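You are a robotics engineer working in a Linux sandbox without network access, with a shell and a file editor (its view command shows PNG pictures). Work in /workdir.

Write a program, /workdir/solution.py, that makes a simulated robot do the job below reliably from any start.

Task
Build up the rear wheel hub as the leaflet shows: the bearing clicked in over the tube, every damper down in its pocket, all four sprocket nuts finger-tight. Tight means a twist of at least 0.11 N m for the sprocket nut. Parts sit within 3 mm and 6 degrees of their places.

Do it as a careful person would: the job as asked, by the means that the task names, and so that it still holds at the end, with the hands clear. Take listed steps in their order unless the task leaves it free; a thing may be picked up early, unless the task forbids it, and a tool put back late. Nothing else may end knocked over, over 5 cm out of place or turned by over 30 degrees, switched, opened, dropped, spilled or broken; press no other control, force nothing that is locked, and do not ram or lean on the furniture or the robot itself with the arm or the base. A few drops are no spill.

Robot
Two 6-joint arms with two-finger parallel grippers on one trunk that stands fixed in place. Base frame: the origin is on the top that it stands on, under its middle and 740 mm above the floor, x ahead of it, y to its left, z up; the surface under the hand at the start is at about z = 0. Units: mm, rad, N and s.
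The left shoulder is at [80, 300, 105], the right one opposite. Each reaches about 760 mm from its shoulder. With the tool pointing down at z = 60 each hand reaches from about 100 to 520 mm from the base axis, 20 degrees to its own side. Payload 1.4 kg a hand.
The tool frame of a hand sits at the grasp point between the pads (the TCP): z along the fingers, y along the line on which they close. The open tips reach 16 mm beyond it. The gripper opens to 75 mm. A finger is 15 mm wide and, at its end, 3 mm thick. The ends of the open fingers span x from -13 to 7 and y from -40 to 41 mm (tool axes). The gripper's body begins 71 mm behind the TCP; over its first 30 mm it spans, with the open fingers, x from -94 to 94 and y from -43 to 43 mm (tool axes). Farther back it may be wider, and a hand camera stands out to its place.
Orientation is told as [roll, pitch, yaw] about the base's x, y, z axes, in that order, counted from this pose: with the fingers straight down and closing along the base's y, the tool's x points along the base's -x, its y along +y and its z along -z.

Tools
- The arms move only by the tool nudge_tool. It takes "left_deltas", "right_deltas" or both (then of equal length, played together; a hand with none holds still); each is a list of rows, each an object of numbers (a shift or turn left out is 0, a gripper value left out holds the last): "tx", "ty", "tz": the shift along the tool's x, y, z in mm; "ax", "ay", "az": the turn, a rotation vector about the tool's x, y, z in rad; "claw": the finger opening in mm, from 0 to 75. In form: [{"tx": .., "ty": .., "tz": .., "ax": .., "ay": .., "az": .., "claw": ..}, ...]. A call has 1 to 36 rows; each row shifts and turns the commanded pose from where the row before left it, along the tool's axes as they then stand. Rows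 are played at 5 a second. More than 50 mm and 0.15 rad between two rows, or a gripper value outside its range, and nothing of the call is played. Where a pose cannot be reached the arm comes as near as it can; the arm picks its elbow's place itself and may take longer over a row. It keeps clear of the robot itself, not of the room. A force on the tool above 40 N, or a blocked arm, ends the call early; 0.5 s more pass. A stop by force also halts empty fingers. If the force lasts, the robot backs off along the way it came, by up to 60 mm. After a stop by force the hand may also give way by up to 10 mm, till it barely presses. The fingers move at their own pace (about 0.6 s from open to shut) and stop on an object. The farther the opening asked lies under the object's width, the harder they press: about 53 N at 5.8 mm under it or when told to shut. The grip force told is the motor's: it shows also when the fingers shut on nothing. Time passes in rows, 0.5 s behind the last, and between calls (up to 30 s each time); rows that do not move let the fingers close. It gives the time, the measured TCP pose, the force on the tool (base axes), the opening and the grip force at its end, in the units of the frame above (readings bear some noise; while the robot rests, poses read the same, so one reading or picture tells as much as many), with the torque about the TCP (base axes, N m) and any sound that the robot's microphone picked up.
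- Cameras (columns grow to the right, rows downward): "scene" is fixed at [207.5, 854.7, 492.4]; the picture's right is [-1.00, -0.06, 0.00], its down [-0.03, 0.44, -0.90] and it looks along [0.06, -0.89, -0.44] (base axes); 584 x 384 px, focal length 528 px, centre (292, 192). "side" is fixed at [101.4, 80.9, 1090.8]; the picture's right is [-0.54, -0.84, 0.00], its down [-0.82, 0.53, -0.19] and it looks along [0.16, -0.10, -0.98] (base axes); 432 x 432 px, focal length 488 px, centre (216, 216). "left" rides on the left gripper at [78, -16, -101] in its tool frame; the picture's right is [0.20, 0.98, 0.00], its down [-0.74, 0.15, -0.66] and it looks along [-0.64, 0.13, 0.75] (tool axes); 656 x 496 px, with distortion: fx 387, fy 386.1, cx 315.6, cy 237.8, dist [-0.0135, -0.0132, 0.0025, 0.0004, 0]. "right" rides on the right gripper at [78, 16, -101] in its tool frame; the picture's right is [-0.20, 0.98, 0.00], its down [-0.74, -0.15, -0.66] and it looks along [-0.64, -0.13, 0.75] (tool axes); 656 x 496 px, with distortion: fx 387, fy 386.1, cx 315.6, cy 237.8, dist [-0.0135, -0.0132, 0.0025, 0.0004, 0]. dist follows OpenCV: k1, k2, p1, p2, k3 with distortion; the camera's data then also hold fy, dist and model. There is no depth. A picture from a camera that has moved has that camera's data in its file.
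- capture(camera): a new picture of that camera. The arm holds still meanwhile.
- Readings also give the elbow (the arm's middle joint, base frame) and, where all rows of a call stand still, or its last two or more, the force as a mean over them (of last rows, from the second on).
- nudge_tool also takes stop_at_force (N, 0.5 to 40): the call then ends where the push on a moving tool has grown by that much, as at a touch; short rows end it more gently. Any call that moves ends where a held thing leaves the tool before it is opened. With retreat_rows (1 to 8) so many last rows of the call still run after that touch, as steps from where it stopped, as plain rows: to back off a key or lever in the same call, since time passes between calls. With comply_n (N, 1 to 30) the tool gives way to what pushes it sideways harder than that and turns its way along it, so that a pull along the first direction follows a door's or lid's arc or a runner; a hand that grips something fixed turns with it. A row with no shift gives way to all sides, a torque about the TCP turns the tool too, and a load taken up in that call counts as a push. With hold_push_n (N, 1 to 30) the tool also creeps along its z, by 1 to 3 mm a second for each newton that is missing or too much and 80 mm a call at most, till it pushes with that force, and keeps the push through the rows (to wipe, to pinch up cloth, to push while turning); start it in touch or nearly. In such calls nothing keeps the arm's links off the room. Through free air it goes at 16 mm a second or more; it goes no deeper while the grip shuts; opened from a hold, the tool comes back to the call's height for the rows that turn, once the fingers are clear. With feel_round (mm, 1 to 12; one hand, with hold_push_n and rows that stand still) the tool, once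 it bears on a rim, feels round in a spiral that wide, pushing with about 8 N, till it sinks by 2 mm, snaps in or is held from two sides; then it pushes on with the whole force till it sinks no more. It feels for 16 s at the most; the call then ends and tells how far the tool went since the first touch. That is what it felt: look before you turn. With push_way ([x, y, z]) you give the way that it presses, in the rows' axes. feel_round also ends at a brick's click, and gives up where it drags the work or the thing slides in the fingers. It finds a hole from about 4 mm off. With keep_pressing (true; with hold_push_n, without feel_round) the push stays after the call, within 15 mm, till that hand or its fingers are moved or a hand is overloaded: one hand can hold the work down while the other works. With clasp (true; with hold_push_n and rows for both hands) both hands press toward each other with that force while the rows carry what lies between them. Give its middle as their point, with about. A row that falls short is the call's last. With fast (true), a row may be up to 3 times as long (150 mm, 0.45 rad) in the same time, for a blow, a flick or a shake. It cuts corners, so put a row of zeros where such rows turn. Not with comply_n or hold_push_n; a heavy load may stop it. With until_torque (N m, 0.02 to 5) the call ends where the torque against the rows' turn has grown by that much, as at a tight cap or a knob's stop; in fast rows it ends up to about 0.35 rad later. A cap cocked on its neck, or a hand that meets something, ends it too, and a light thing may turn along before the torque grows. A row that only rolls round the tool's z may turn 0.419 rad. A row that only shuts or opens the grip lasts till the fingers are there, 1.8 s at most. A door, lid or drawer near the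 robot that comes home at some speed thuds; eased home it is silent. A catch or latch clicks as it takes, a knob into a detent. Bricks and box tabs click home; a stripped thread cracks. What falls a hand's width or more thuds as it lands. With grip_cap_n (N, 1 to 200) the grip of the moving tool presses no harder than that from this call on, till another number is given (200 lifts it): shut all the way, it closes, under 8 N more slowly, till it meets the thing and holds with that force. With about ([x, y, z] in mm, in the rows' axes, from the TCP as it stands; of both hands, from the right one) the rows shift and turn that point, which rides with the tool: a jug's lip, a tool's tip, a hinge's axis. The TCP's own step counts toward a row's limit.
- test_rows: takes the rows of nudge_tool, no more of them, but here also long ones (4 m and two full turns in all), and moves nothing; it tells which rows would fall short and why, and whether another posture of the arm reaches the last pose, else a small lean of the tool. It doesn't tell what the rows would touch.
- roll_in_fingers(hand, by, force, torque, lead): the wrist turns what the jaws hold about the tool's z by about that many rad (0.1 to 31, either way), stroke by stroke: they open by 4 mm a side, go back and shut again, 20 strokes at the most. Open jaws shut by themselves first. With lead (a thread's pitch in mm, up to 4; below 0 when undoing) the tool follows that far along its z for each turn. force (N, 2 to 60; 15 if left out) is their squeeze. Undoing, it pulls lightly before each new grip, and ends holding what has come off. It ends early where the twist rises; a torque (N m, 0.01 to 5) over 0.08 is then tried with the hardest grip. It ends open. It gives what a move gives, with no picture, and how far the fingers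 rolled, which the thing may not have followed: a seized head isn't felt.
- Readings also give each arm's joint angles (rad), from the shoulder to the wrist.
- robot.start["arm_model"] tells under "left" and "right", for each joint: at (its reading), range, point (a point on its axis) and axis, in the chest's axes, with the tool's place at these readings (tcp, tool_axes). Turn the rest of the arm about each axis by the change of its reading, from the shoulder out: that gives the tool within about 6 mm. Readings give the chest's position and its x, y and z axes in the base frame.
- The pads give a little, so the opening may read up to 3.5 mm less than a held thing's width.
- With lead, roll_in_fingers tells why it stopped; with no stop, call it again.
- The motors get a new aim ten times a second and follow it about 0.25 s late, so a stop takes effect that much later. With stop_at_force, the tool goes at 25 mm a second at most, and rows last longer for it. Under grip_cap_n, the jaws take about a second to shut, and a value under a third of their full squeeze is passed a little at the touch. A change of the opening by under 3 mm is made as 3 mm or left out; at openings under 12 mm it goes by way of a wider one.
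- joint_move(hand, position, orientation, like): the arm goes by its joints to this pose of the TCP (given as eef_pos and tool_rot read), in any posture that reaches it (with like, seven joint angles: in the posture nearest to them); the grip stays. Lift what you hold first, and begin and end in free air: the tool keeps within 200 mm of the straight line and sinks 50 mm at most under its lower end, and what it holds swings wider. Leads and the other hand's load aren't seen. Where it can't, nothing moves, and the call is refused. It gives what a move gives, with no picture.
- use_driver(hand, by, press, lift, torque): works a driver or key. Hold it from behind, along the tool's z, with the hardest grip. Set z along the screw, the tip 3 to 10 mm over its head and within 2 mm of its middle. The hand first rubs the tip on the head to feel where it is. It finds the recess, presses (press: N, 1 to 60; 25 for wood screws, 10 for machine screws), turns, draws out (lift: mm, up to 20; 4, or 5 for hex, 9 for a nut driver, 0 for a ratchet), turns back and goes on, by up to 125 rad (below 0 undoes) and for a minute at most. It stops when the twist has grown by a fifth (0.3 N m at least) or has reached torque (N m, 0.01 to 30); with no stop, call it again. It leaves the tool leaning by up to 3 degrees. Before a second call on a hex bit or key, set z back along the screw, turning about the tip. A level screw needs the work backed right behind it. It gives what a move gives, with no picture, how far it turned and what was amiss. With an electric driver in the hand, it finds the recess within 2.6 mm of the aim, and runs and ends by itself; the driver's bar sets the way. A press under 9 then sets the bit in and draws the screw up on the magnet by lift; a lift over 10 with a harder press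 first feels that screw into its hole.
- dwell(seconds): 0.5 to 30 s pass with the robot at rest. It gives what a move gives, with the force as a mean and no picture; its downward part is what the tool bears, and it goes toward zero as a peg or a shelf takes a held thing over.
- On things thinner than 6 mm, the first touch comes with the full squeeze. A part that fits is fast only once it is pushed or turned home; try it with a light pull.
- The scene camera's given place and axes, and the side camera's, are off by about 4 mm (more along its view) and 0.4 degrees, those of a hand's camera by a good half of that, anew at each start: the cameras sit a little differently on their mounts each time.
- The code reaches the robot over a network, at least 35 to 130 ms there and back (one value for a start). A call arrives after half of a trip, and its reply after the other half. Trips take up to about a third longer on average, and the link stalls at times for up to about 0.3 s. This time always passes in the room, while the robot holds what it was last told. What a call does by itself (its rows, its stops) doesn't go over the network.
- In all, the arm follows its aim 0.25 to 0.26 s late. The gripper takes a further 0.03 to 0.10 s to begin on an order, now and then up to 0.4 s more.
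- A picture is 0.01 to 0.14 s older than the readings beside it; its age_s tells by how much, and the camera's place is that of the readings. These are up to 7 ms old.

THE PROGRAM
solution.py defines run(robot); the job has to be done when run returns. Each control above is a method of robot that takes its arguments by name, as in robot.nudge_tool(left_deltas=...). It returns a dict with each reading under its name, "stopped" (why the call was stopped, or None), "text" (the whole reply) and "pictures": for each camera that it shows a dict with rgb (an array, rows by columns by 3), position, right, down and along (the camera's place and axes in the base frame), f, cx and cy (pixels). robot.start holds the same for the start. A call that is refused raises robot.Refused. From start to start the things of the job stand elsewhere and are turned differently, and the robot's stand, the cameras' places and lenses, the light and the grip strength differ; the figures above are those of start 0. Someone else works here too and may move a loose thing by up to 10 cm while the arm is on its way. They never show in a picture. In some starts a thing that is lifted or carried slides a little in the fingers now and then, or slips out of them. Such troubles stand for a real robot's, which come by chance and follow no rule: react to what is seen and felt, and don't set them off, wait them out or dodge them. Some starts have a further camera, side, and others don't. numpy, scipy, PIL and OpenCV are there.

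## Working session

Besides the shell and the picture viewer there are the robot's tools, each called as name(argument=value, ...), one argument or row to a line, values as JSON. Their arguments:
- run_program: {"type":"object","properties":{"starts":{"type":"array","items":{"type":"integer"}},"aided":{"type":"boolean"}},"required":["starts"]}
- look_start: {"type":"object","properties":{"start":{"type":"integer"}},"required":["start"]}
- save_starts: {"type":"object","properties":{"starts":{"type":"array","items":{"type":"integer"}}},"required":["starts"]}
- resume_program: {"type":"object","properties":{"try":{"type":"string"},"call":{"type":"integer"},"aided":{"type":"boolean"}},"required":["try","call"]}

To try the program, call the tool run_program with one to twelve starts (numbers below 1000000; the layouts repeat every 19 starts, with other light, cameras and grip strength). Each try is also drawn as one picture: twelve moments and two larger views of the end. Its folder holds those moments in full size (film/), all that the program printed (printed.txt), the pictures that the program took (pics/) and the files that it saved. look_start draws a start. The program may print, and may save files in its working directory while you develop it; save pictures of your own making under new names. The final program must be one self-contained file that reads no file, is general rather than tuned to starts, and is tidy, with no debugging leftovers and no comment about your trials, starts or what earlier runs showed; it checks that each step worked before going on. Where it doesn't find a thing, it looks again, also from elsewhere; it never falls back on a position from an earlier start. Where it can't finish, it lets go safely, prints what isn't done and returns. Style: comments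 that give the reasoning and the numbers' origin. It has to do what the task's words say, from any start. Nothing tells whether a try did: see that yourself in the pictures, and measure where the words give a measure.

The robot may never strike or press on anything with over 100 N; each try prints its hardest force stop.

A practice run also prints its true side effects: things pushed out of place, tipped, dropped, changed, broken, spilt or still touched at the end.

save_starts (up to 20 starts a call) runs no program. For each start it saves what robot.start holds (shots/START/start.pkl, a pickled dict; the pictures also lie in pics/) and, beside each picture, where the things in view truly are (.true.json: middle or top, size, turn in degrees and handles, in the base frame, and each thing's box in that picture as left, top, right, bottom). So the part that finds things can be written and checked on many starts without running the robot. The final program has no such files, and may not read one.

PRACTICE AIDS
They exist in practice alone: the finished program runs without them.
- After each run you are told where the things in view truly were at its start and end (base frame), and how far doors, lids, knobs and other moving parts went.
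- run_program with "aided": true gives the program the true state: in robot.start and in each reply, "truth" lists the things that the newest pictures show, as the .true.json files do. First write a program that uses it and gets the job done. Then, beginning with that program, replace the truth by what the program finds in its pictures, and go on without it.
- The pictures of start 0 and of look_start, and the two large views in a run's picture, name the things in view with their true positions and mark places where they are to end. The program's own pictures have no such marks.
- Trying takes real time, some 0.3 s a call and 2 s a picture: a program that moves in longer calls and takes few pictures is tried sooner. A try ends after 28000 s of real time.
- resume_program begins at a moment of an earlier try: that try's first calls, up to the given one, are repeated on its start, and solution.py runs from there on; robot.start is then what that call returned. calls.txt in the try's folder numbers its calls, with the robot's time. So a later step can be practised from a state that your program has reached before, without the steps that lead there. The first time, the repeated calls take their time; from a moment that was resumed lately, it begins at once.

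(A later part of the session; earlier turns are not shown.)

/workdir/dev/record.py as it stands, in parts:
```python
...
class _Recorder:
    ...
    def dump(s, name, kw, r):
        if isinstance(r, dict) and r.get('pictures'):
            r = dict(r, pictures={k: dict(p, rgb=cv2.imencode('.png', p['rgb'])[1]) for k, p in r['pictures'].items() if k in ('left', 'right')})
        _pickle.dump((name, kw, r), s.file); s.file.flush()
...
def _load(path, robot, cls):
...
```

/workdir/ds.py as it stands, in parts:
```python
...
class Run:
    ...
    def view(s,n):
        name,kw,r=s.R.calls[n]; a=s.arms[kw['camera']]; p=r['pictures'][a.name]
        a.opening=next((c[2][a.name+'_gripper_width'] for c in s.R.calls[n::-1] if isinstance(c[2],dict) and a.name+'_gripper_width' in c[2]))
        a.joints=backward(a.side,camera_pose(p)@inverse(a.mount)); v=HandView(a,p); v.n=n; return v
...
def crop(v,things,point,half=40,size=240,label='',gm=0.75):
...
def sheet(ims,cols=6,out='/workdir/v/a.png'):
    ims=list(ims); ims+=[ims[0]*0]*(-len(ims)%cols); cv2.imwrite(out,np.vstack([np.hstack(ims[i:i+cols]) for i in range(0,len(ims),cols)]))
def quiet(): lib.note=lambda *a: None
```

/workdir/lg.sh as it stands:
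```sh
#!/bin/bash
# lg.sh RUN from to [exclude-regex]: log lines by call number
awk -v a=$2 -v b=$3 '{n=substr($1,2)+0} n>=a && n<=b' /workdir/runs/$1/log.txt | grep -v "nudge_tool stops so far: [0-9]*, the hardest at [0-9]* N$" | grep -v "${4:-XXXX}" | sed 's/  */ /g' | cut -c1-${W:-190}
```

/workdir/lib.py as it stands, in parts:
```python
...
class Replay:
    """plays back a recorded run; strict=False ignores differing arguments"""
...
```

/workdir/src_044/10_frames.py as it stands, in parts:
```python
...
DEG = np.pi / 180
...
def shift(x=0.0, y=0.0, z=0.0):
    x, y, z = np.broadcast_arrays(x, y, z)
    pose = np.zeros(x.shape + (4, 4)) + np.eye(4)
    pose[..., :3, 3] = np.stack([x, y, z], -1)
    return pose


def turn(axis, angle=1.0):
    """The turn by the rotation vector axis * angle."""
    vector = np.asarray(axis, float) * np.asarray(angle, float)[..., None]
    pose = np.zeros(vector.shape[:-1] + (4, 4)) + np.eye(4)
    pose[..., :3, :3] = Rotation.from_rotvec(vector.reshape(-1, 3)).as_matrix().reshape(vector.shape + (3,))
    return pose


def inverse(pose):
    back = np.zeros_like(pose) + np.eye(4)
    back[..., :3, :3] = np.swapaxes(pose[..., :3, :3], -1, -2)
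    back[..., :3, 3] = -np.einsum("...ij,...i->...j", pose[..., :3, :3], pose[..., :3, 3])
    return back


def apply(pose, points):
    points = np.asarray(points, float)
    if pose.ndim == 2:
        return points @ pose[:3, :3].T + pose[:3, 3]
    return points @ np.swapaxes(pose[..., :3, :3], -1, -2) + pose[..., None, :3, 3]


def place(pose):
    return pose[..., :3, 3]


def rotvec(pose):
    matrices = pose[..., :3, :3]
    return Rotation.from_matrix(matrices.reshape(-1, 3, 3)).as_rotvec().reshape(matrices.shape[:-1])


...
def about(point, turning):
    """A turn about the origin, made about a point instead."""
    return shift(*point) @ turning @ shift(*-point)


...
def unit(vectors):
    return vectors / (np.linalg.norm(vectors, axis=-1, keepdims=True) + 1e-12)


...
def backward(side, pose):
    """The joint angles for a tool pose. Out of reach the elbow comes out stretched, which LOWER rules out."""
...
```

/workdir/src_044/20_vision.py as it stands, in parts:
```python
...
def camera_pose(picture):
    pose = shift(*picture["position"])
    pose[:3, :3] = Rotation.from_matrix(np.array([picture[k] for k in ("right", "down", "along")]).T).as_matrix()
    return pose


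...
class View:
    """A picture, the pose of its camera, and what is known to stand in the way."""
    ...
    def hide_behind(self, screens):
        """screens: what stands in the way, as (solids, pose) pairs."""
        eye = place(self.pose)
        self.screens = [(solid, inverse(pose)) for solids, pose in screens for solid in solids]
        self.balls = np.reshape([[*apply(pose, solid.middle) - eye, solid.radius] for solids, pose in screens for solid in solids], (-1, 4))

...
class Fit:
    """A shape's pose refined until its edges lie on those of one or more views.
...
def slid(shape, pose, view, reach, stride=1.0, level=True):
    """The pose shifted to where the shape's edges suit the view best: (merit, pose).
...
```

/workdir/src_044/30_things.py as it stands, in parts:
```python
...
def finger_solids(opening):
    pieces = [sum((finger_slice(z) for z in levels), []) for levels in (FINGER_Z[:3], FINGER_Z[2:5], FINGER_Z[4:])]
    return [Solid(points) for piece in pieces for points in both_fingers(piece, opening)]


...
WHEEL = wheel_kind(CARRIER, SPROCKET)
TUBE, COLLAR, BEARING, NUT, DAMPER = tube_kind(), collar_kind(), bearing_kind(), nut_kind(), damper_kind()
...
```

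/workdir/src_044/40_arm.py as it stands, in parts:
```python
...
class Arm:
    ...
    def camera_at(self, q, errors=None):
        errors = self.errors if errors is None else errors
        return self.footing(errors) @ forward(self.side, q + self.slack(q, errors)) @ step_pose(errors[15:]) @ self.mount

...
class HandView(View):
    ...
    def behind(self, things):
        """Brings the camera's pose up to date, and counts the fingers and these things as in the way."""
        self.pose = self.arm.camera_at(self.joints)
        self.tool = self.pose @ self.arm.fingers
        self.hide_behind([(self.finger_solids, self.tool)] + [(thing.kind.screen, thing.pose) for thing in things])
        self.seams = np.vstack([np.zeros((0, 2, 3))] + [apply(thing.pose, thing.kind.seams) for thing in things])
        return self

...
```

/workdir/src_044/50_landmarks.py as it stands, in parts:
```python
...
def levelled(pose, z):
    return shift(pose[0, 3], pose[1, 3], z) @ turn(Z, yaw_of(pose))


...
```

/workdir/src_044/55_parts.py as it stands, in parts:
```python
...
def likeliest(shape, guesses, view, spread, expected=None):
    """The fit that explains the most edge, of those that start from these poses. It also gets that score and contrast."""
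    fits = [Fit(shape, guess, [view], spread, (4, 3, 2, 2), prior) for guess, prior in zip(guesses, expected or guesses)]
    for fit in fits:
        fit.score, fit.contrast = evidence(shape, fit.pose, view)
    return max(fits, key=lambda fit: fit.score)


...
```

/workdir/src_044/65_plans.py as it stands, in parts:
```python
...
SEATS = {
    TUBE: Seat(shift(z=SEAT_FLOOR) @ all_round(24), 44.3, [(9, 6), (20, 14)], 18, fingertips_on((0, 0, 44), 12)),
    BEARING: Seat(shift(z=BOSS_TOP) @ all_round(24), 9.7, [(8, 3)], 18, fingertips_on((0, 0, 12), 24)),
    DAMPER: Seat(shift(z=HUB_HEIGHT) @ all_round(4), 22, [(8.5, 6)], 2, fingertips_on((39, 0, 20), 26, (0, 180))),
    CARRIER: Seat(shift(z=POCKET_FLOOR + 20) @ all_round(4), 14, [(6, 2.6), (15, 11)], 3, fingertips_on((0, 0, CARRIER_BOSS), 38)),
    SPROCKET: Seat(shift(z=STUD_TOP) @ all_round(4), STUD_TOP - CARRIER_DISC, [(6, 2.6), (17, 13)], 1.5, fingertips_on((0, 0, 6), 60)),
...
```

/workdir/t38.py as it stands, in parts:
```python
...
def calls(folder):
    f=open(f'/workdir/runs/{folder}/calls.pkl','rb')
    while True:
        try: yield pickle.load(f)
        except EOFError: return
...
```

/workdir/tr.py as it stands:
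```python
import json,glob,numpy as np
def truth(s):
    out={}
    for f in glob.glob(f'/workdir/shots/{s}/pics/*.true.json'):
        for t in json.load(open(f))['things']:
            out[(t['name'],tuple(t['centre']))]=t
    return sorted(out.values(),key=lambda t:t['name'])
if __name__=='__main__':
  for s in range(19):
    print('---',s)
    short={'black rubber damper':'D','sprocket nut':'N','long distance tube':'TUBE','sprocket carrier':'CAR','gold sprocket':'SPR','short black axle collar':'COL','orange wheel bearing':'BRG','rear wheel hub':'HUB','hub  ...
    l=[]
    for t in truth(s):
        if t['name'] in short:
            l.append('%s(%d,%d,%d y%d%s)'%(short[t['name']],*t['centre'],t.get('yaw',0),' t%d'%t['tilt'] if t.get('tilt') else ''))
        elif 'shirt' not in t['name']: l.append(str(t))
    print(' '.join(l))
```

```bash
cd /workdir && cat cr.py; sed -n 1,80p ds.py; W=200 ./lg.sh 044_start221 500 600 "at \[\|test_rows" | head -30
```

```text
# cr.py RUN half call...: crops around the fingertips (raw | overlay picture of the run)
from ds import *
import sys
quiet(); r=Run(sys.argv[1]); half=float(sys.argv[2]); ims=[]
for n in map(int,sys.argv[3:]):
    v=r.view(n).behind([]); p=apply(v.tool,[0,0,14.]); f=f'/workdir/runs/{r.name}/o{n:04d}.jpg'
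    if os.path.exists(f):
        o=cv2.imread(f)[::-1,::-1]; px=(v.pixels(p)+.5)*2-.5; size=340; sc=size/(2*half*v.scale(p))/2
        im=cv2.warpAffine(np.ascontiguousarray(o),np.array([[sc,0,size/2-sc*px[0]],[0,sc,size/2-sc*px[1]]]),(size,size),flags=cv2.INTER_CUBIC)[::-1,::-1]
        im=np.ascontiguousarray((255*(im/255)**.75).astype(np.uint8)); cv2.putText(im,str(n),(2,14),0,.5,(0,255,255),1,cv2.LINE_AA); ims.append(im)
    else: ims.append(crop(v,[],p,half,340,str(n)))
sheet(ims,4)
# dev: perception data set from recorded runs
from lib import *
import lib, re, os
from tr import truth as layout_truth
RUNS=['007_start%d'%s for s in (23,24,25,26,27,29,31,34,35,37)]+['035_start%d'%s for s in (38,41,47,49)]+['036_start%d'%s for s in (42,44,48,56,57)]
KN={k.name:k for k in RESTS}
class Run:
    def __init__(s,name):
        s.name=name; s.start=int(name.split('start')[1]); s.R=R=Replay(name); s.arms={k:Arm(R,k) for k in ('left','right')}
        f=f'/workdir/runs/{name}/cal2.pkl'
        if not os.path.exists(f):
            if name.startswith('007'):
                arms,views,L,T,W=calibrated(s.start); lf=find_leaflet(views,L[BOARD]); L[LEAFLET]=lf; arms={a.name:a for a in arms}
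            else:
                job=ck(name+'/survey'); arms={a.name:a for a in job.arms}; L={t.kind:t for t in job.room.things}
            pickle.dump(({k:(a.errors,a.fingers) for k,a in arms.items()},{k.name:L[k].pose for k in (BOARD,HUB,CARRIER,SPROCKET,LEAFLET) if L.get(k)}),open(f,'wb'))
        A,P=pickle.load(open(f,'rb'))
        for k,a in s.arms.items(): a.errors,a.fingers=A[k]
        s.L={k:Thing(k,P[k.name]) for k in (BOARD,HUB,CARRIER,SPROCKET,LEAFLET) if k.name in P}
        s.board=s.L[BOARD]; tr=layout_truth(s.start%19); b=[t for t in tr if 'board' in t['name']][0]['centre']; W=s.board.pose@shift(-b[0],-b[1],0)
        s.T=[(KN[NAMES[t['name']]],apply(W,t['centre']),t['tilt']) for t in tr if NAMES.get(t['name']) in KN]
        s.room=room=Room(); room.furnish(s.L)
        s.caps=[n for n,c in enumerate(R.calls) if c[0]=='capture']
        for n in s.caps[:14]: k=R.calls[n][1]['camera']; s.arms[k].casts.append(colour_cast(R.calls[n][2]['pictures'][k]))
        lg=f'/workdir/runs/{name}/log.txt'; s.log=open(lg).read().split('\n') if os.path.exists(lg) else []
    def view(s,n):
        name,kw,r=s.R.calls[n]; a=s.arms[kw['camera']]; p=r['pictures'][a.name]
        a.opening=next((c[2][a.name+'_gripper_width'] for c in s.R.calls[n::-1] if isinstance(c[2],dict) and a.name+'_gripper_width' in c[2]))
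        a.joints=backward(a.side,camera_pose(p)@inverse(a.mount)); v=HandView(a,p); v.n=n; return v
    def survey(s): return [s.view(n) for n in s.caps[:14]]
    def lines(s,pat): return [(int(l[1:].split()[0]),l) for l in s.log if re.search(pat,l)]
    def nearest(s,p,kind=None):
        return min((t for t in s.T if kind is None or t[0] is kind),key=lambda t:np.linalg.norm(t[1]-p))
def crop(v,things,point,half=40,size=240,label='',gm=0.75):
    px=v.pixels(np.array(point,float)); sc=size/(2*half*v.focal[0]/np.linalg.norm(place(v.pose)-point))
    M=np.array([[sc,0,size/2-sc*px[0]],[0,sc,size/2-sc*px[1]]]); im=cv2.warpAffine((255*(v.rgb[:,:,::-1]/255)**gm).astype(np.uint8),M,(size,size),flags=cv2.INTER_CUBIC)
    for t in things:
        E=carried(t.pose,v.edges_of(t.kind.shape,t.pose))
        for u in (v.pixels(E[:,:3])@M[:,:2].T+M[:,2]) if len(E) else []: cv2.circle(im,(int(u[0]*16),int(u[1]*16)),10,(0,0,255),-1,cv2.LINE_AA,4)
    im=np.ascontiguousarray(im[::-1,::-1])
    for i,l in enumerate(label.split('\n')): cv2.putText(im,l,(2,11+12*i),0,.38,(0,255,255),1,cv2.LINE_AA)
    return im
def sheet(ims,cols=6,out='/workdir/v/a.png'):
    ims=list(ims); ims+=[ims[0]*0]*(-len(ims)%cols); cv2.imwrite(out,np.vstack([np.hstack(ims[i:i+cols]) for i in range(0,len(ims),cols)]))
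def quiet(): lib.note=lambda *a: None
[500 1691s] seek ['wheel'] left [304. 200. 265.] []
[503 1703s] seek ['wheel'] left [274. -31. 285.] []
[506 1709s] seek ['wheel'] left [170. 126. 251.] []
[509 1717s] seek ['wheel'] left [235. 7. 269.] []
[512 1727s] seek ['wheel'] left [ 211. -137. 222.] []
[515 1738s] seek ['wheel'] left [327. 99. 231.] []
[518 1748s] seek ['wheel'] left [211. 300. 260.] []
[521 1764s] seek ['wheel'] left [ 294. -146. 230.] []
[524 1771s] seek ['wheel'] left [ 129. -147. 249.] []
[527 1779s] seek ['wheel'] left [309. 117. 271.] []
[530 1786s] seek ['wheel'] left [113. 154. 241.] []
[533 1794s] seek ['wheel'] left [365. 478. 247.] []
[536 1807s] seek ['wheel'] left [ 210. -242. 260.] []
[539 1817s] seek ['wheel'] left [497. 277. 252.] []
[542 1828s] seek ['wheel'] left [ 118. -188. 293.] []
[545 1840s] seek ['wheel'] left [435. 11. 254.] []
[548 1847s] seek ['wheel'] left [193. 369. 230.] []
[551 1855s] seek ['wheel'] left [332. 149. 234.] []
[554 1863s] seek ['wheel'] left [465. 434. 254.] []
[558 1878s] seek ['wheel'] left [ 380. -158. 296.] []
[561 1884s] seek ['wheel'] left [302. -45. 209.] []
[564 1896s] seek ['wheel'] left [298. 511. 254.] []
[564 1899s] onward False inf [ 507. -318. 7.] 0
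[572 1922s] PLAN nut [ 507. -318. 7.] 0 right lean -16 cost 9.31 True [ 32. -32. 48.]
[575 1925s] board 0.97 25 [-1.08 -5.48 -0. ]
[575 1925s] other (-3, 0.38) (81, 0.87, 0)
[575 1925s] see nut (81, 0.87, True, array([ -0.46, 0.1 , 57.54, 8.35, -10.48, 0.29]), 'z', 0.5412511674144225)
[578 1930s] board 0.9 23 [ 1.31 -5.9 -0. ]
[578 1930s] see nut (86, 0.86, True, array([-0.1 , 0.02, -0.04, -0.13, -0.78, 0.11]), 'z', 0.6537023963460926)
[584 1938s] took nut 13.9 [ 0.01 0. -0.17 -0.13 -0.43 -0.06]
```

```bash
cd /workdir && python3 cr.py 044_start221 22 465 467 469 471 473 475 477 479 483 487 491 493
```

```text
(no output)
```

View /workdir/v/a.png

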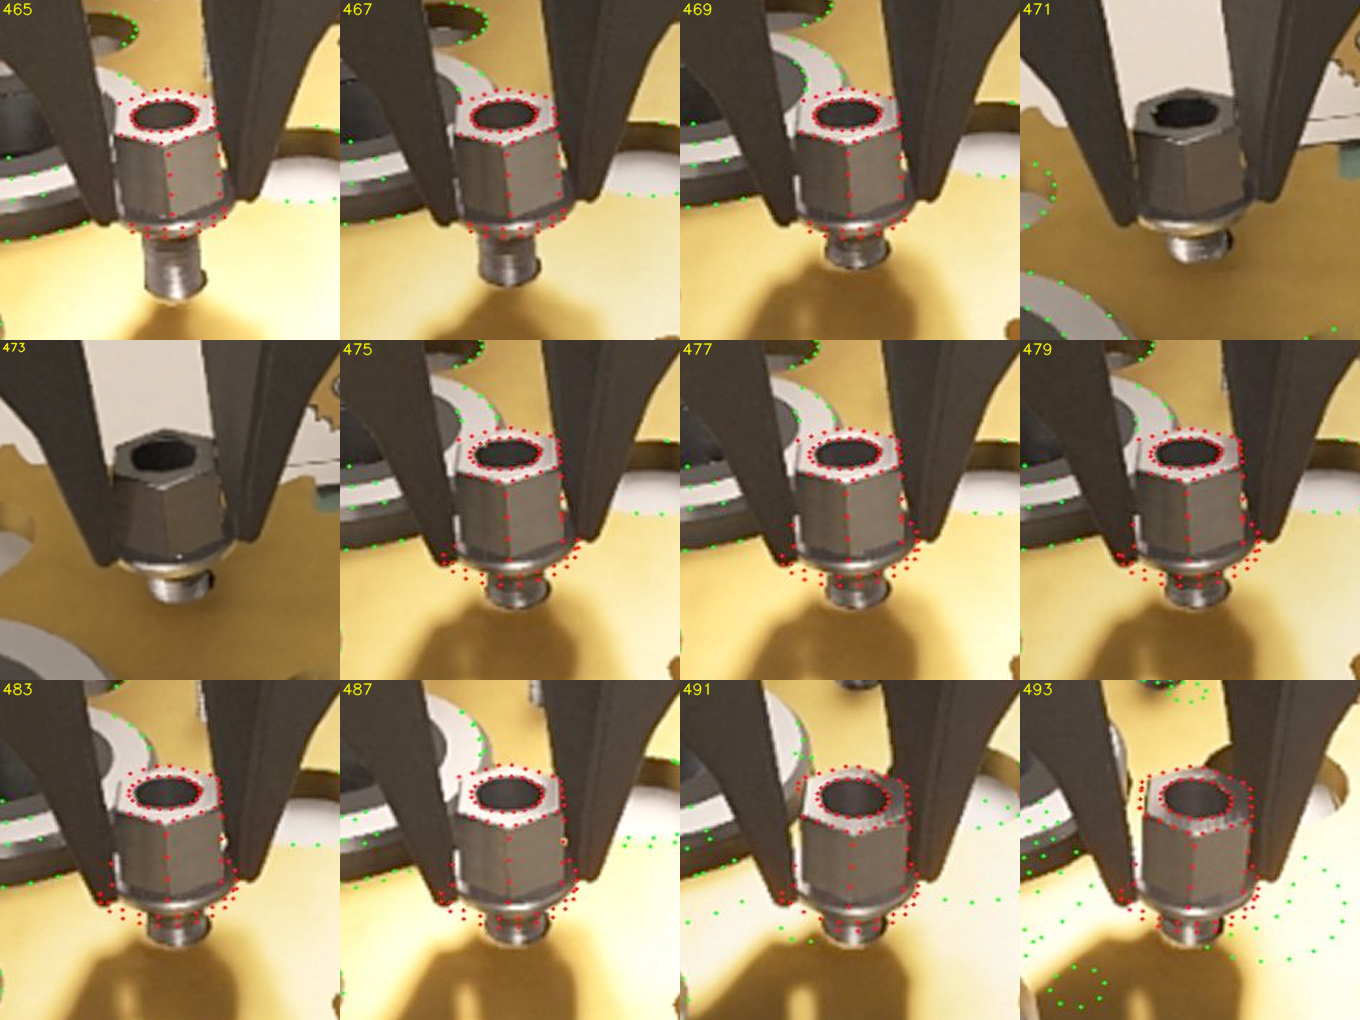

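```bash
cd /workdir && grep -a "pulled" runs/04[24]_start*/log.txt | awk '{print $1, $(NF-2), $NF}' | sed 's/runs.//; s/.log.txt//' | awk '{printf "%s %s %s | ", $1,$2,$3; if (NR%4==0) print ""}'; python3 - <<'EOF'
from ds import *
quiet(); r=Run('044_start221')
ims=[]
for n in (471,473):
    v=r.view(n); ims.append(v.rgb[::-1,::-1,::-1])
cv2.imwrite('v/a.png',np.hstack(ims))
EOF
```

```text
042_start190:[301 0.35 -3.52 | 042_start190:[372 0.28 -1.77 | 042_start190:[436 0.21 -3.96 | 042_start190:[514 0.28 -3.53 | 
042_start192:[304 0.02 -3.14 | 042_start192:[363 0.32 -3.27 | 042_start192:[426 0.21 -2.48 | 042_start192:[491 0.22 -2.71 | 
042_start193:[298 0.12 -2.7 | 042_start193:[360 0.2 -4.05 | 042_start193:[429 1.07 -1.9 | 042_start193:[547 0.08 -3.05 | 
042_start195:[349 0.05 -3.2 | 042_start195:[414 0.07 -3.89 | 042_start195:[480 0.17 -3.51 | 042_start195:[560 0.21 -3.2 | 
042_start197:[343 0.14 -3.77 | 042_start197:[410 0.16 -3.84 | 042_start197:[477 0.13 -3.98 | 042_start197:[549 0.36 -3.46 | 
042_start198:[311 0.08 -2.68 | 042_start198:[384 0.4 -2.88 | 042_start198:[447 0.1 -3.16 | 042_start198:[512 0.09 -3.6 | 
042_start199:[303 0.22 -2.59 | 042_start199:[365 0.21 -2.74 | 042_start199:[427 0.24 -2.96 | 042_start199:[520 0.06 -3.77 | 
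042_start203:[376 0.07 -3.19 | 042_start203:[469 8.68 -1.59 | 042_start203:[477 0.11 -2.9 | 042_start203:[558 0.68 -2.84 | 
042_start203:[634 0.13 -4.41 | 042_start204:[426 0.15 -3.17 | 042_start204:[661 0.48 -1.72 | 042_start207:[295 0.06 -0.54 | 
042_start207:[355 0.02 -3.73 | 042_start207:[437 0.26 -2.33 | 042_start207:[520 0.47 -1.75 | 044_start213:[333 0.08 -3.48 | 
044_start213:[395 0.97 -2.16 | 044_start213:[456 0.24 -3.76 | 044_start213:[603 7.25 0.11 | 044_start213:[609 0.19 -2.46 | 
044_start214:[329 0.11 -3.39 | 044_start214:[392 0.4 -3.59 | 044_start214:[454 0.17 -1.82 | 044_start214:[538 0.26 -3.31 | 
044_start215:[298 6.33 -1.42 | 044_start215:[308 0.23 -3.66 | 044_start215:[388 0.2 -3.3 | 044_start215:[456 0.62 -5.06 | 
044_start215:[565 0.12 -3.95 | 044_start217:[304 0.12 -2.67 | 044_start217:[372 0.15 -3.74 | 044_start217:[434 3.93 -3.19 | 
044_start217:[440 0.41 -4.56 | 044_start217:[506 0.2 -3.28 | 044_start219:[339 0.39 -2.13 | 044_start219:[402 0.78 -2.28 | 
044_start219:[497 0.23 -2.54 | 044_start219:[605 7.36 -0.75 | 044_start219:[613 0.09 -2.86 | 044_start220:[319 7.59 -1.08 | 
044_start220:[327 0.17 -2.2 | 044_start220:[394 0.53 -3.97 | 044_start220:[460 0.18 -3.12 | 044_start220:[553 6.51 -1.24 | 
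044_start220:[561 0.25 -3.08 | 044_start221:[328 0.35 -1.96 | 044_start221:[388 0.76 -4.28 | 044_start221:[473 4.41 -1.9 | 
044_start223:[326 0.1 -2.72 | 044_start223:[403 0.31 -0.8 | 044_start223:[472 0.4 -2.71 | 044_start223:[537 0.12 -3.61 | 
044_start225:[326 0.2 -3.11 | 044_start225:[407 9.19 -0.19 | 044_start225:[413 0.45 -3.0 | 044_start225:[476 0.23 -3.73 | 
044_start225:[541 0.17 -4.97 | 044_start227:[446 0.32 -3.55 | 044_start227:[512 0.16 -3.1 | 044_start227:[581 0.1 -3.24 | 
044_start227:[684 0.37 -4.11 | 
```

View /workdir/v/a.png

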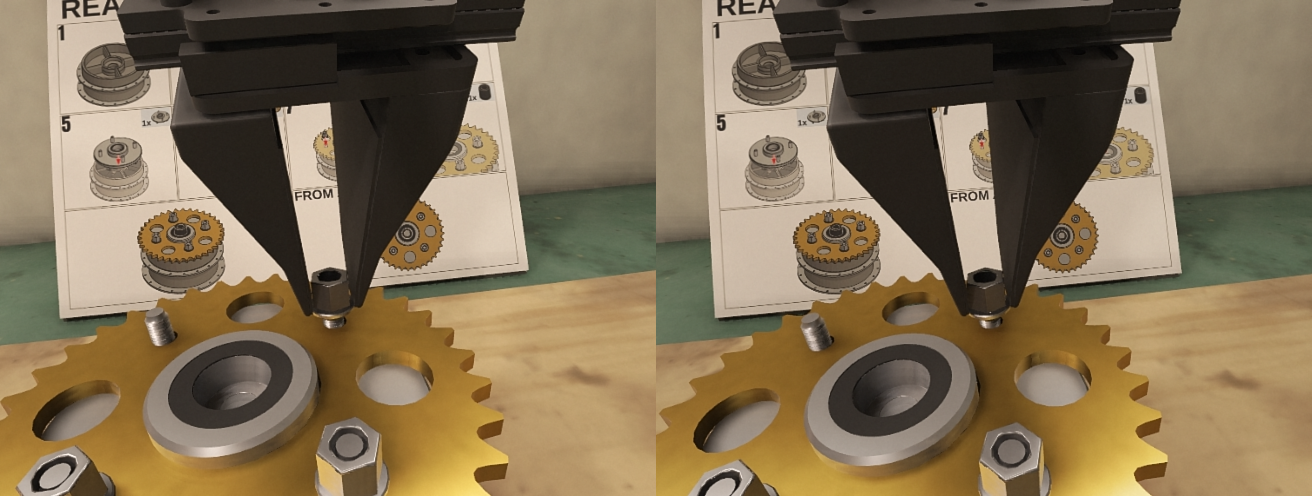

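```bash
cd /workdir && for x in "044_start217 430 441" "044_start215 294 308" "044_start213 599 609" "044_start220 315 327" "044_start225 403 413" "044_start219 601 613" "042_start203 465 477"; do set -- $x; echo == $x; W=150 ./lg.sh $1 $2 $3 "at \[\|test_rows\|base \|held"; done
```

```text
== 044_start217 430 441
[430 1423s] by ray -0.83
[430 1423s] stands [-0.07 -1.17 0.8 0.87 -0.32 0. ] lag 6.39 [-1.6, 1.2, 19.2]
[434 1447s] pulled 3.93 lag -3.19
[436 1457s] stands [ 0.51 0.83 -0.29 -1. 0.02 -4.53] lag 3.2 [0.7, 1.1, 12.9]
[440 1481s] pulled 0.41 lag -4.56
== 044_start215 294 308
[294 762s] stands [-1.26 -0.4 -0.26 1.39 -0.64 -2.66] lag 5.18 [2.2, -0.8, 13.9]
[298 788s] pulled 6.33 lag -1.42
[300 797s] by ray -0.46
[300 797s] stands [-2.4 1.03 -2.38 -0.29 -5.05 0. ] lag 6.54 [1.2, -0.7, 19.2]
[302 808s] by ray -0.4
[302 808s] stands [-2.72 1.45 -3.01 -0.74 -2.65 0. ] lag 6.78 [-0.8, 1.0, 17.3]
[304 819s] stands [-1.9 0.92 -2.31 -0.57 -0.79 -4.43] lag 3.16 [1.8, -1.4, 12.4]
[308 841s] pulled 0.23 lag -3.66
== 044_start213 599 609
[599 2332s] by ray -1.18
[599 2332s] stands [-0.07 -0.91 -0.08 0.65 -0.61 0. ] lag 6.27 [0.7, 1.4, 15.0]
[603 2354s] pulled 7.25 lag 0.11
[605 2366s] stands [ 0.17 0.04 0.06 -0.34 0.4 -4.48] lag 3.9 [4.3, 1.9, 10.4]
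[609 2397s] pulled 0.19 lag -2.46
== 044_start220 315 327
[315 890s] by ray -0.13
[315 890s] stands [-1.78 0.31 -0.85 0.34 -1.39 0. ] lag 6.41 [1.5, 3.0, 19.0]
[319 913s] pulled 7.59 lag -1.08
[321 923s] by ray -0.64
[321 923s] stands [-1.68 -0.03 -1.18 0.34 2.64 0. ] lag 6.12 [1.4, 3.9, 18.9]
[323 932s] stands [ 0.15 -0.24 -1.37 0.2 -0.22 -4.04] lag 3.87 [2.9, -0.8, 11.3]
[327 953s] pulled 0.17 lag -2.2
== 044_start225 403 413
[403 1331s] by ray 0.12
[403 1331s] stands [-0.54 -3.03 0.83 0.76 0.69 0. ] lag 6.9 [-1.8, 1.3, 17.8]
[407 1358s] pulled 9.19 lag -0.19
[409 1368s] stands [ 0.1 -0.14 0.96 -0.9 0.06 -4.62] lag 3.27 [-2.1, 0.6, 6.4]
[413 1391s] pulled 0.45 lag -3.0
== 044_start219 601 613
[601 2079s] stands [-1.18 0.23 -0.18 -0.49 -0.52 -3.42] lag 4.85 [-3.1, 1.7, 9.9]
[605 2105s] pulled 7.36 lag -0.75
[607 2119s] by ray -0.41
[607 2119s] stands [-2.25 0.14 -0.33 1.14 -3.21 0. ] lag 7.33 [-2.0, 3.0, 19.1]
[609 2130s] stands [-2.83 0.27 -0.9 -0.31 -1.17 -4.04] lag 4.19 [0.8, -0.1, 12.1]
[613 2154s] pulled 0.09 lag -2.86
== 042_start203 465 477
[465 1908s] stands [-1.35 -0.35 -0.17 -0.7 -0.35 -2.81] lag 4.47 [1.4, 2.8, 19.0]
[469 1927s] pulled 8.68 lag -1.59
[471 1935s] by ray -0.75
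[471 1935s] stands [-3.35 0.71 -0.94 1.36 -2.83 0. ] lag 6.28 [2.0, 4.2, 19.8]
[473 1943s] stands [-2.14 0.43 -3.13 0.16 -0.4 -4.48] lag 3.53 [3.4, 1.2, 12.0]
[477 1962s] pulled 0.11 lag -2.9
```

```bash
cd /workdir && cat > t54.py <<'EOF'
# crops before/after the pull
from ds import *
import sys
quiet(); ims=[]
for name,n in [a.split(':') for a in sys.argv[1:]]:
    r=Run(name); n=int(n)
    for k in (n-2,n):
        v=r.view(k).behind([]); ims.append(crop(v,[],apply(v.tool,[0,0,16.]),30,330,name[-3:]+' %d'%k))
    del r
sheet(ims,4)
EOF
python3 t54.py 044_start221:473 044_start217:434 044_start215:298 044_start219:605 042_start193:429 044_start213:395
```

```text
(no output)
```

View /workdir/v/a.png

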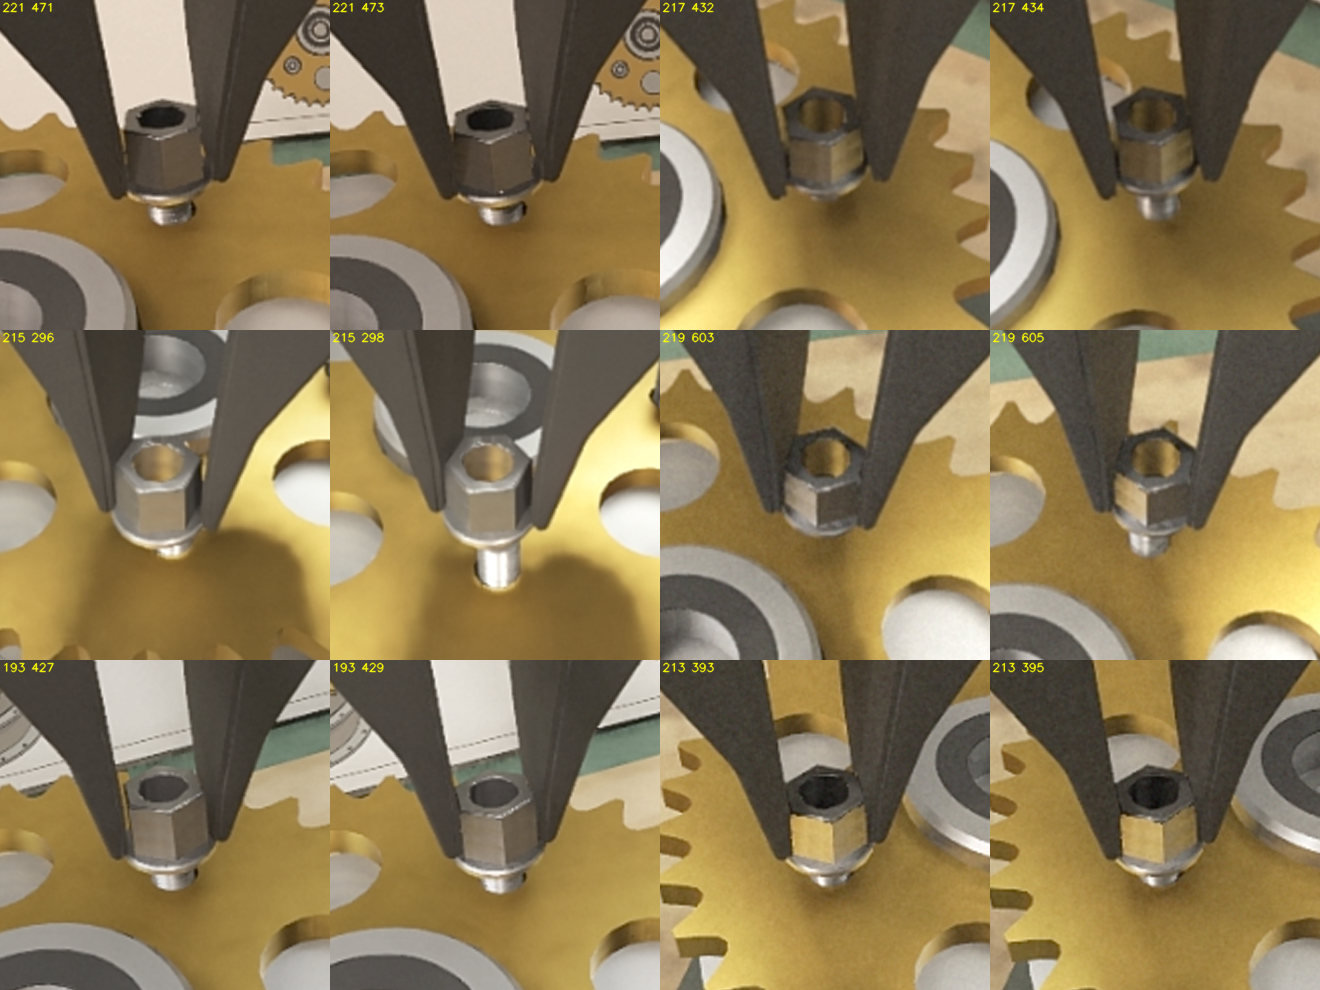

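```bash
cd /workdir && cat > t55.py <<'EOF'
# data set of pulls
from t31 import *
import glob,re
quiet(); out=[]
for d in sorted(glob.glob('runs/04[24]_start*')):
    name=d[5:]; log=open(d+'/log.txt',errors='ignore').read().split('\n')
    pulls=[(int(l[1:].split()[0]),float(l.split()[-3])) for l in log if ' pulled ' in l]
    cks=[(int(l[1:].split()[0]),l.split()[-1]) for l in log if 'checkpoint' in l]
    if not pulls: continue
    R=Replay(name)
    for n,old in pulls:
        c=[c for k,c in cks if k<n][-1]
        job=lib._load(f'{d}/{c}.ck',R,Job); cam=R.calls[n][1]['camera']; arm=[a for a in job.arms if a.name==cam][0]
        rec=dict(name=name,n=n,old=old,base=job.room.base.pose,level=job.room.base.level,views=[])
        for k in (n-2,n):
            p=R.calls[k][2]['pictures'][cam]; q=backward(arm.side,camera_pose(p)@inverse(arm.mount)); pose=arm.camera_at(q)
            rec['views'].append((p,pose,pose@arm.fingers,R.calls[k-1][2][cam+'_gripper_width']))
        rec['nuts']=[t.pose for t in job.room.assembly if t.kind is NUT]
        out.append(rec)
    del R
pickle.dump(out,open('v/pulls.pkl','wb')); print(len(out))
EOF
python3 t55.py; ls -la v/pulls.pkl
```

```text
85
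-rw-r--r-- 1 agent agent 166128685 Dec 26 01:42 v/pulls.pkl
```

```bash
cd /workdir && cat > t56.py <<'EOF'
from ds import *
quiet(); cv2.setNumThreads(1)
D=pickle.load(open('v/pulls.pkl','rb'))
def mk(v,screens):
    p,pose,tool,op=v; w=View(p,pose); w.tool=tool
    w.hide_behind([(finger_solids(op),tool)]+screens); return w
for r in D:
    v0=mk(r['views'][0],[]); base=r['base']
    st=slid(WHEEL.shape,base,v0,16,1.0)[1]
    fits=[Fit(WHEEL.shape,slid(WHEEL.shape,st@turn(Z,y*DEG),v0,6,1.0)[1],[v0],[.03,.03,.05,3,3,3],(4,3,2,2),levelled(st,r['level'])) for y in (-4,0,4)]
    b=max(fits,key=lambda f:f.count).pose
    ends=SEATS[NUT].mouths; tip=apply(v0.tool,[0,0,14.]); end=ends[np.argmin(np.linalg.norm(place(b@ends)-tip,axis=1))]
    nut=(NUT.screen,b@end@shift(z=-4)); before=inverse(v0.tool)@b
    v=mk(r['views'][1],[(NUT.screen,r['views'][1][2]@before@end@shift(z=-4))])
    carried_=v.tool@before; mouth=place(carried_@end); axis=unit(np.cross(mouth-place(carried_),Z))
    free=slid(WHEEL.shape,b,v,24,2.0)[1]
    o=likeliest(WHEEL.shape,[carried_,free],v,[.02,.02,.03,3,3,3])
    g=[about(mouth,turn(axis,t*DEG))@carried_ for t in (0,1.5,3,4.5)]+[free]
    n=likeliest(WHEEL.shape,g,v,[.02,.02,.03,3,3,3])
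    def m(f):
        d=place(f.pose@end)-mouth; ray=unit(mouth-place(v.pose)); across=np.linalg.norm(np.cross(d,ray))
        return '%.1f x%.1f s%d tilt %.1f'%(np.linalg.norm(d),across,f.score,rotvec(f.pose@inverse(carried_))@axis/DEG)
    print(r['name'][-3:],r['n'],r['old'],'| old',m(o),'| new',m(n),'| sin %.2f'%np.linalg.norm(np.cross(unit(mouth-place(v.pose)),Z)),flush=True)
EOF
python3 t56.py
```

```text
190 301 0.35 | old 0.4 x0.1 s162 tilt -0.2 | new 0.2 x0.1 s163 tilt 0.1 | sin 0.61
190 372 0.28 | old 0.3 x0.1 s323 tilt 1.5 | new 0.3 x0.1 s323 tilt 1.5 | sin 0.70
190 436 0.21 | old 0.2 x0.1 s486 tilt 0.6 | new 0.2 x0.1 s487 tilt 0.8 | sin 0.73
190 514 0.28 | old 0.3 x0.2 s525 tilt 2.3 | new 0.3 x0.2 s525 tilt 2.4 | sin 0.81
192 304 0.02 | old 0.1 x0.0 s293 tilt 0.1 | new 0.0 x0.0 s293 tilt 0.2 | sin 0.55
192 363 0.32 | old 0.4 x0.2 s585 tilt 1.3 | new 0.4 x0.2 s585 tilt 1.3 | sin 0.57
192 426 0.21 | old 0.9 x0.2 s579 tilt 0.4 | new 0.9 x0.2 s579 tilt 0.4 | sin 0.70
192 491 0.22 | old 0.2 x0.1 s577 tilt 1.5 | new 0.1 x0.1 s577 tilt 1.6 | sin 0.78
193 298 0.12 | old 0.3 x0.1 s263 tilt 0.3 | new 0.5 x0.2 s264 tilt 0.4 | sin 0.67
193 360 0.2 | old 0.1 x0.0 s566 tilt 0.1 | new 0.1 x0.0 s566 tilt 0.1 | sin 0.61
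193 429 1.07 | old 1.2 x0.7 s544 tilt 0.6 | new 1.2 x0.7 s544 tilt 0.6 | sin 0.79
193 547 0.08 | old 0.2 x0.0 s626 tilt 0.1 | new 0.2 x0.0 s626 tilt 0.1 | sin 0.60
195 349 0.05 | old 0.1 x0.1 s233 tilt -0.1 | new 0.1 x0.1 s233 tilt -0.1 | sin 0.56
195 414 0.07 | old 0.1 x0.1 s162 tilt -0.2 | new 0.2 x0.1 s162 tilt -0.0 | sin 0.65
195 480 0.17 | old 0.4 x0.2 s460 tilt 1.2 | new 0.4 x0.2 s460 tilt 1.2 | sin 0.68
195 560 0.21 | old 0.2 x0.1 s610 tilt 1.3 | new 0.1 x0.1 s611 tilt 1.3 | sin 0.74
197 343 0.14 | old 0.4 x0.2 s195 tilt -0.2 | new 0.4 x0.2 s195 tilt -0.2 | sin 0.57
197 410 0.16 | old 0.1 x0.0 s239 tilt -0.2 | new 0.1 x0.0 s239 tilt -0.2 | sin 0.64
197 477 0.13 | old 0.1 x0.1 s586 tilt 0.4 | new 0.1 x0.1 s586 tilt 0.4 | sin 0.65
197 549 0.36 | old 0.5 x0.2 s435 tilt 0.7 | new 0.5 x0.2 s435 tilt 0.7 | sin 0.82
198 311 0.08 | old 0.1 x0.1 s550 tilt -0.0 | new 0.2 x0.0 s550 tilt 0.2 | sin 0.57
198 384 0.4 | old 0.5 x0.2 s210 tilt -0.1 | new 0.5 x0.2 s210 tilt -0.1 | sin 0.56
198 447 0.1 | old 0.1 x0.0 s588 tilt 0.2 | new 0.1 x0.0 s588 tilt 0.2 | sin 0.61
198 512 0.09 | old 0.1 x0.1 s521 tilt -0.0 | new 0.7 x0.3 s526 tilt 0.5 | sin 0.65
199 303 0.22 | old 0.3 x0.2 s263 tilt 1.2 | new 0.1 x0.1 s263 tilt 1.4 | sin 0.54
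199 365 0.21 | old 0.6 x0.3 s169 tilt 1.1 | new 0.2 x0.2 s170 tilt 1.5 | sin 0.62
199 427 0.24 | old 0.2 x0.1 s552 tilt 1.4 | new 0.2 x0.1 s552 tilt 1.4 | sin 0.72
199 520 0.06 | old 0.1 x0.0 s519 tilt 0.7 | new 0.0 x0.0 s520 tilt 0.8 | sin 0.77
203 376 0.07 | old 0.2 x0.1 s278 tilt 0.2 | new 0.2 x0.1 s278 tilt 0.2 | sin 0.69
203 469 8.68 | old 8.8 x8.8 s189 tilt 1.0 | new 8.8 x8.8 s189 tilt 1.0 | sin 0.60
203 477 0.11 | old 0.5 x0.1 s198 tilt 0.3 | new 0.3 x0.2 s203 tilt 1.0 | sin 0.58
203 558 0.68 | old 0.6 x0.3 s640 tilt 1.0 | new 0.6 x0.3 s640 tilt 1.0 | sin 0.62
203 634 0.13 | old 0.1 x0.1 s468 tilt 1.4 | new 0.1 x0.1 s470 tilt 1.6 | sin 0.75
204 426 0.15 | old 0.2 x0.0 s288 tilt 0.8 | new 0.2 x0.0 s288 tilt 0.8 | sin 0.58
204 661 0.48 | old 0.1 x0.0 s524 tilt 0.5 | new 0.2 x0.1 s526 tilt 0.6 | sin 0.61
207 295 0.06 | old 0.5 x0.1 s316 tilt 0.5 | new 0.5 x0.1 s316 tilt 0.5 | sin 0.56
207 355 0.02 | old 0.2 x0.1 s333 tilt -0.1 | new 0.2 x0.1 s333 tilt -0.1 | sin 0.66
207 437 0.26 | old 0.3 x0.1 s616 tilt 0.4 | new 0.3 x0.1 s616 tilt 0.4 | sin 0.59
207 520 0.47 | old 0.5 x0.4 s470 tilt 2.4 | new 0.4 x0.3 s477 tilt 2.7 | sin 0.69
213 333 0.08 | old 0.2 x0.1 s174 tilt 0.2 | new 0.2 x0.1 s178 tilt 0.8 | sin 0.55
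213 395 0.97 | old 0.6 x0.2 s391 tilt 0.1 | new 0.6 x0.2 s391 tilt 0.1 | sin 0.68
213 456 0.24 | old 0.7 x0.4 s198 tilt 0.1 | new 0.7 x0.4 s198 tilt 0.1 | sin 0.81
213 603 7.25 | old 7.2 x6.4 s588 tilt 0.1 | new 7.2 x6.4 s588 tilt 0.1 | sin 0.59
213 609 0.19 | old 0.2 x0.1 s582 tilt 0.1 | new 0.2 x0.1 s582 tilt 0.1 | sin 0.60
214 329 0.11 | old 0.1 x0.1 s548 tilt -0.1 | new 0.1 x0.1 s548 tilt -0.1 | sin 0.58
214 392 0.4 | old 0.3 x0.3 s143 tilt 0.6 | new 0.4 x0.3 s150 tilt 1.2 | sin 0.65
214 454 0.17 | old 0.4 x0.3 s501 tilt 0.9 | new 0.4 x0.2 s503 tilt 1.0 | sin 0.70
214 538 0.26 | old 0.2 x0.1 s545 tilt 1.1 | new 0.2 x0.1 s554 tilt 1.2 | sin 0.73
215 298 6.33 | old 6.4 x6.2 s237 tilt 0.3 | new 6.4 x6.2 s237 tilt 0.3 | sin 0.65
215 308 0.23 | old 0.4 x0.1 s230 tilt -0.2 | new 0.3 x0.1 s231 tilt -0.0 | sin 0.65
215 388 0.2 | old 0.1 x0.1 s279 tilt -0.4 | new 0.1 x0.1 s279 tilt -0.3 | sin 0.66
215 456 0.62 | old 0.2 x0.1 s515 tilt 0.5 | new 0.2 x0.1 s515 tilt 0.5 | sin 0.69
215 565 0.12 | old 0.1 x0.1 s541 tilt 0.6 | new 0.1 x0.1 s541 tilt 0.6 | sin 0.65
217 304 0.12 | old 0.3 x0.1 s187 tilt -0.1 | new 0.2 x0.1 s187 tilt 0.3 | sin 0.61
217 372 0.15 | old 0.0 x0.0 s176 tilt -0.1 | new 0.2 x0.1 s176 tilt 0.1 | sin 0.64
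217 434 3.93 | old 4.0 x4.0 s607 tilt -0.1 | new 4.0 x4.0 s607 tilt -0.1 | sin 0.64
217 440 0.41 | old 0.2 x0.0 s601 tilt 0.5 | new 0.1 x0.0 s601 tilt 0.6 | sin 0.65
217 506 0.2 | old 0.3 x0.1 s179 tilt 0.0 | new 0.3 x0.1 s179 tilt 0.0 | sin 0.63
219 339 0.39 | old 0.4 x0.3 s438 tilt 1.8 | new 0.4 x0.3 s438 tilt 1.8 | sin 0.57
219 402 0.78 | old 0.1 x0.1 s292 tilt 0.2 | new 0.1 x0.1 s292 tilt 0.2 | sin 0.60
219 497 0.23 | old 0.3 x0.1 s556 tilt 0.7 | new 0.2 x0.1 s556 tilt 0.8 | sin 0.59
219 605 7.36 | old 7.4 x7.2 s506 tilt -0.5 | new 7.4 x7.2 s506 tilt -0.5 | sin 0.61
219 613 0.09 | old 0.0 x0.0 s509 tilt 0.6 | new 0.0 x0.0 s509 tilt 0.6 | sin 0.59
220 319 7.59 | old 7.6 x7.4 s338 tilt 0.2 | new 7.6 x7.4 s338 tilt 0.2 | sin 0.55
220 327 0.17 | old 0.3 x0.1 s314 tilt 1.4 | new 0.3 x0.1 s314 tilt 1.4 | sin 0.53
220 394 0.53 | old 0.4 x0.2 s247 tilt 0.0 | new 0.4 x0.2 s247 tilt 0.0 | sin 0.64
220 460 0.18 | old 0.2 x0.1 s463 tilt 1.2 | new 0.1 x0.1 s464 tilt 1.3 | sin 0.77
220 553 6.51 | old 6.5 x6.3 s570 tilt -0.0 | new 6.5 x6.3 s570 tilt -0.0 | sin 0.61
220 561 0.25 | old 0.7 x0.1 s589 tilt 0.4 | new 0.7 x0.1 s589 tilt 0.4 | sin 0.61
221 328 0.35 | old 0.4 x0.2 s240 tilt 1.6 | new 0.4 x0.2 s240 tilt 1.6 | sin 0.59
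221 388 0.76 | old 0.7 x0.2 s272 tilt -0.3 | new 0.7 x0.2 s272 tilt -0.3 | sin 0.78
221 473 4.41 | old 2.1 x1.2 s514 tilt 1.9 | new 0.2 x0.2 s599 tilt 2.1 | sin 0.85
223 326 0.1 | old 0.2 x0.0 s320 tilt -0.2 | new 0.2 x0.0 s320 tilt -0.2 | sin 0.57
223 403 0.31 | old 0.3 x0.3 s430 tilt 2.4 | new 0.3 x0.2 s440 tilt 2.9 | sin 0.63
223 472 0.4 | old 0.2 x0.1 s573 tilt 0.9 | new 0.2 x0.1 s573 tilt 0.9 | sin 0.67
223 537 0.12 | old 0.1 x0.0 s658 tilt 0.3 | new 0.1 x0.0 s659 tilt 0.3 | sin 0.76
225 326 0.2 | old 0.2 x0.1 s205 tilt 0.0 | new 0.4 x0.3 s208 tilt 0.8 | sin 0.56
225 407 9.19 | old 9.5 x9.3 s565 tilt -0.1 | new 9.5 x9.3 s565 tilt -0.1 | sin 0.54
225 413 0.45 | old 0.1 x0.1 s592 tilt 0.4 | new 0.1 x0.0 s594 tilt 0.4 | sin 0.53
225 476 0.23 | old 0.3 x0.1 s536 tilt 0.3 | new 0.2 x0.1 s539 tilt 0.6 | sin 0.54
225 541 0.17 | old 0.4 x0.2 s440 tilt -0.1 | new 0.4 x0.2 s440 tilt -0.1 | sin 0.70
227 446 0.32 | old 0.4 x0.1 s165 tilt -0.1 | new 0.1 x0.0 s171 tilt 0.1 | sin 0.70
227 512 0.16 | old 0.2 x0.1 s322 tilt -0.1 | new 0.1 x0.1 s322 tilt -0.0 | sin 0.71
227 581 0.1 | old 0.1 x0.0 s459 tilt 0.1 | new 0.1 x0.0 s459 tilt 0.1 | sin 0.80
227 684 0.37 | old 0.8 x0.4 s359 tilt 0.5 | new 0.8 x0.4 s359 tilt 0.5 | sin 0.68
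```

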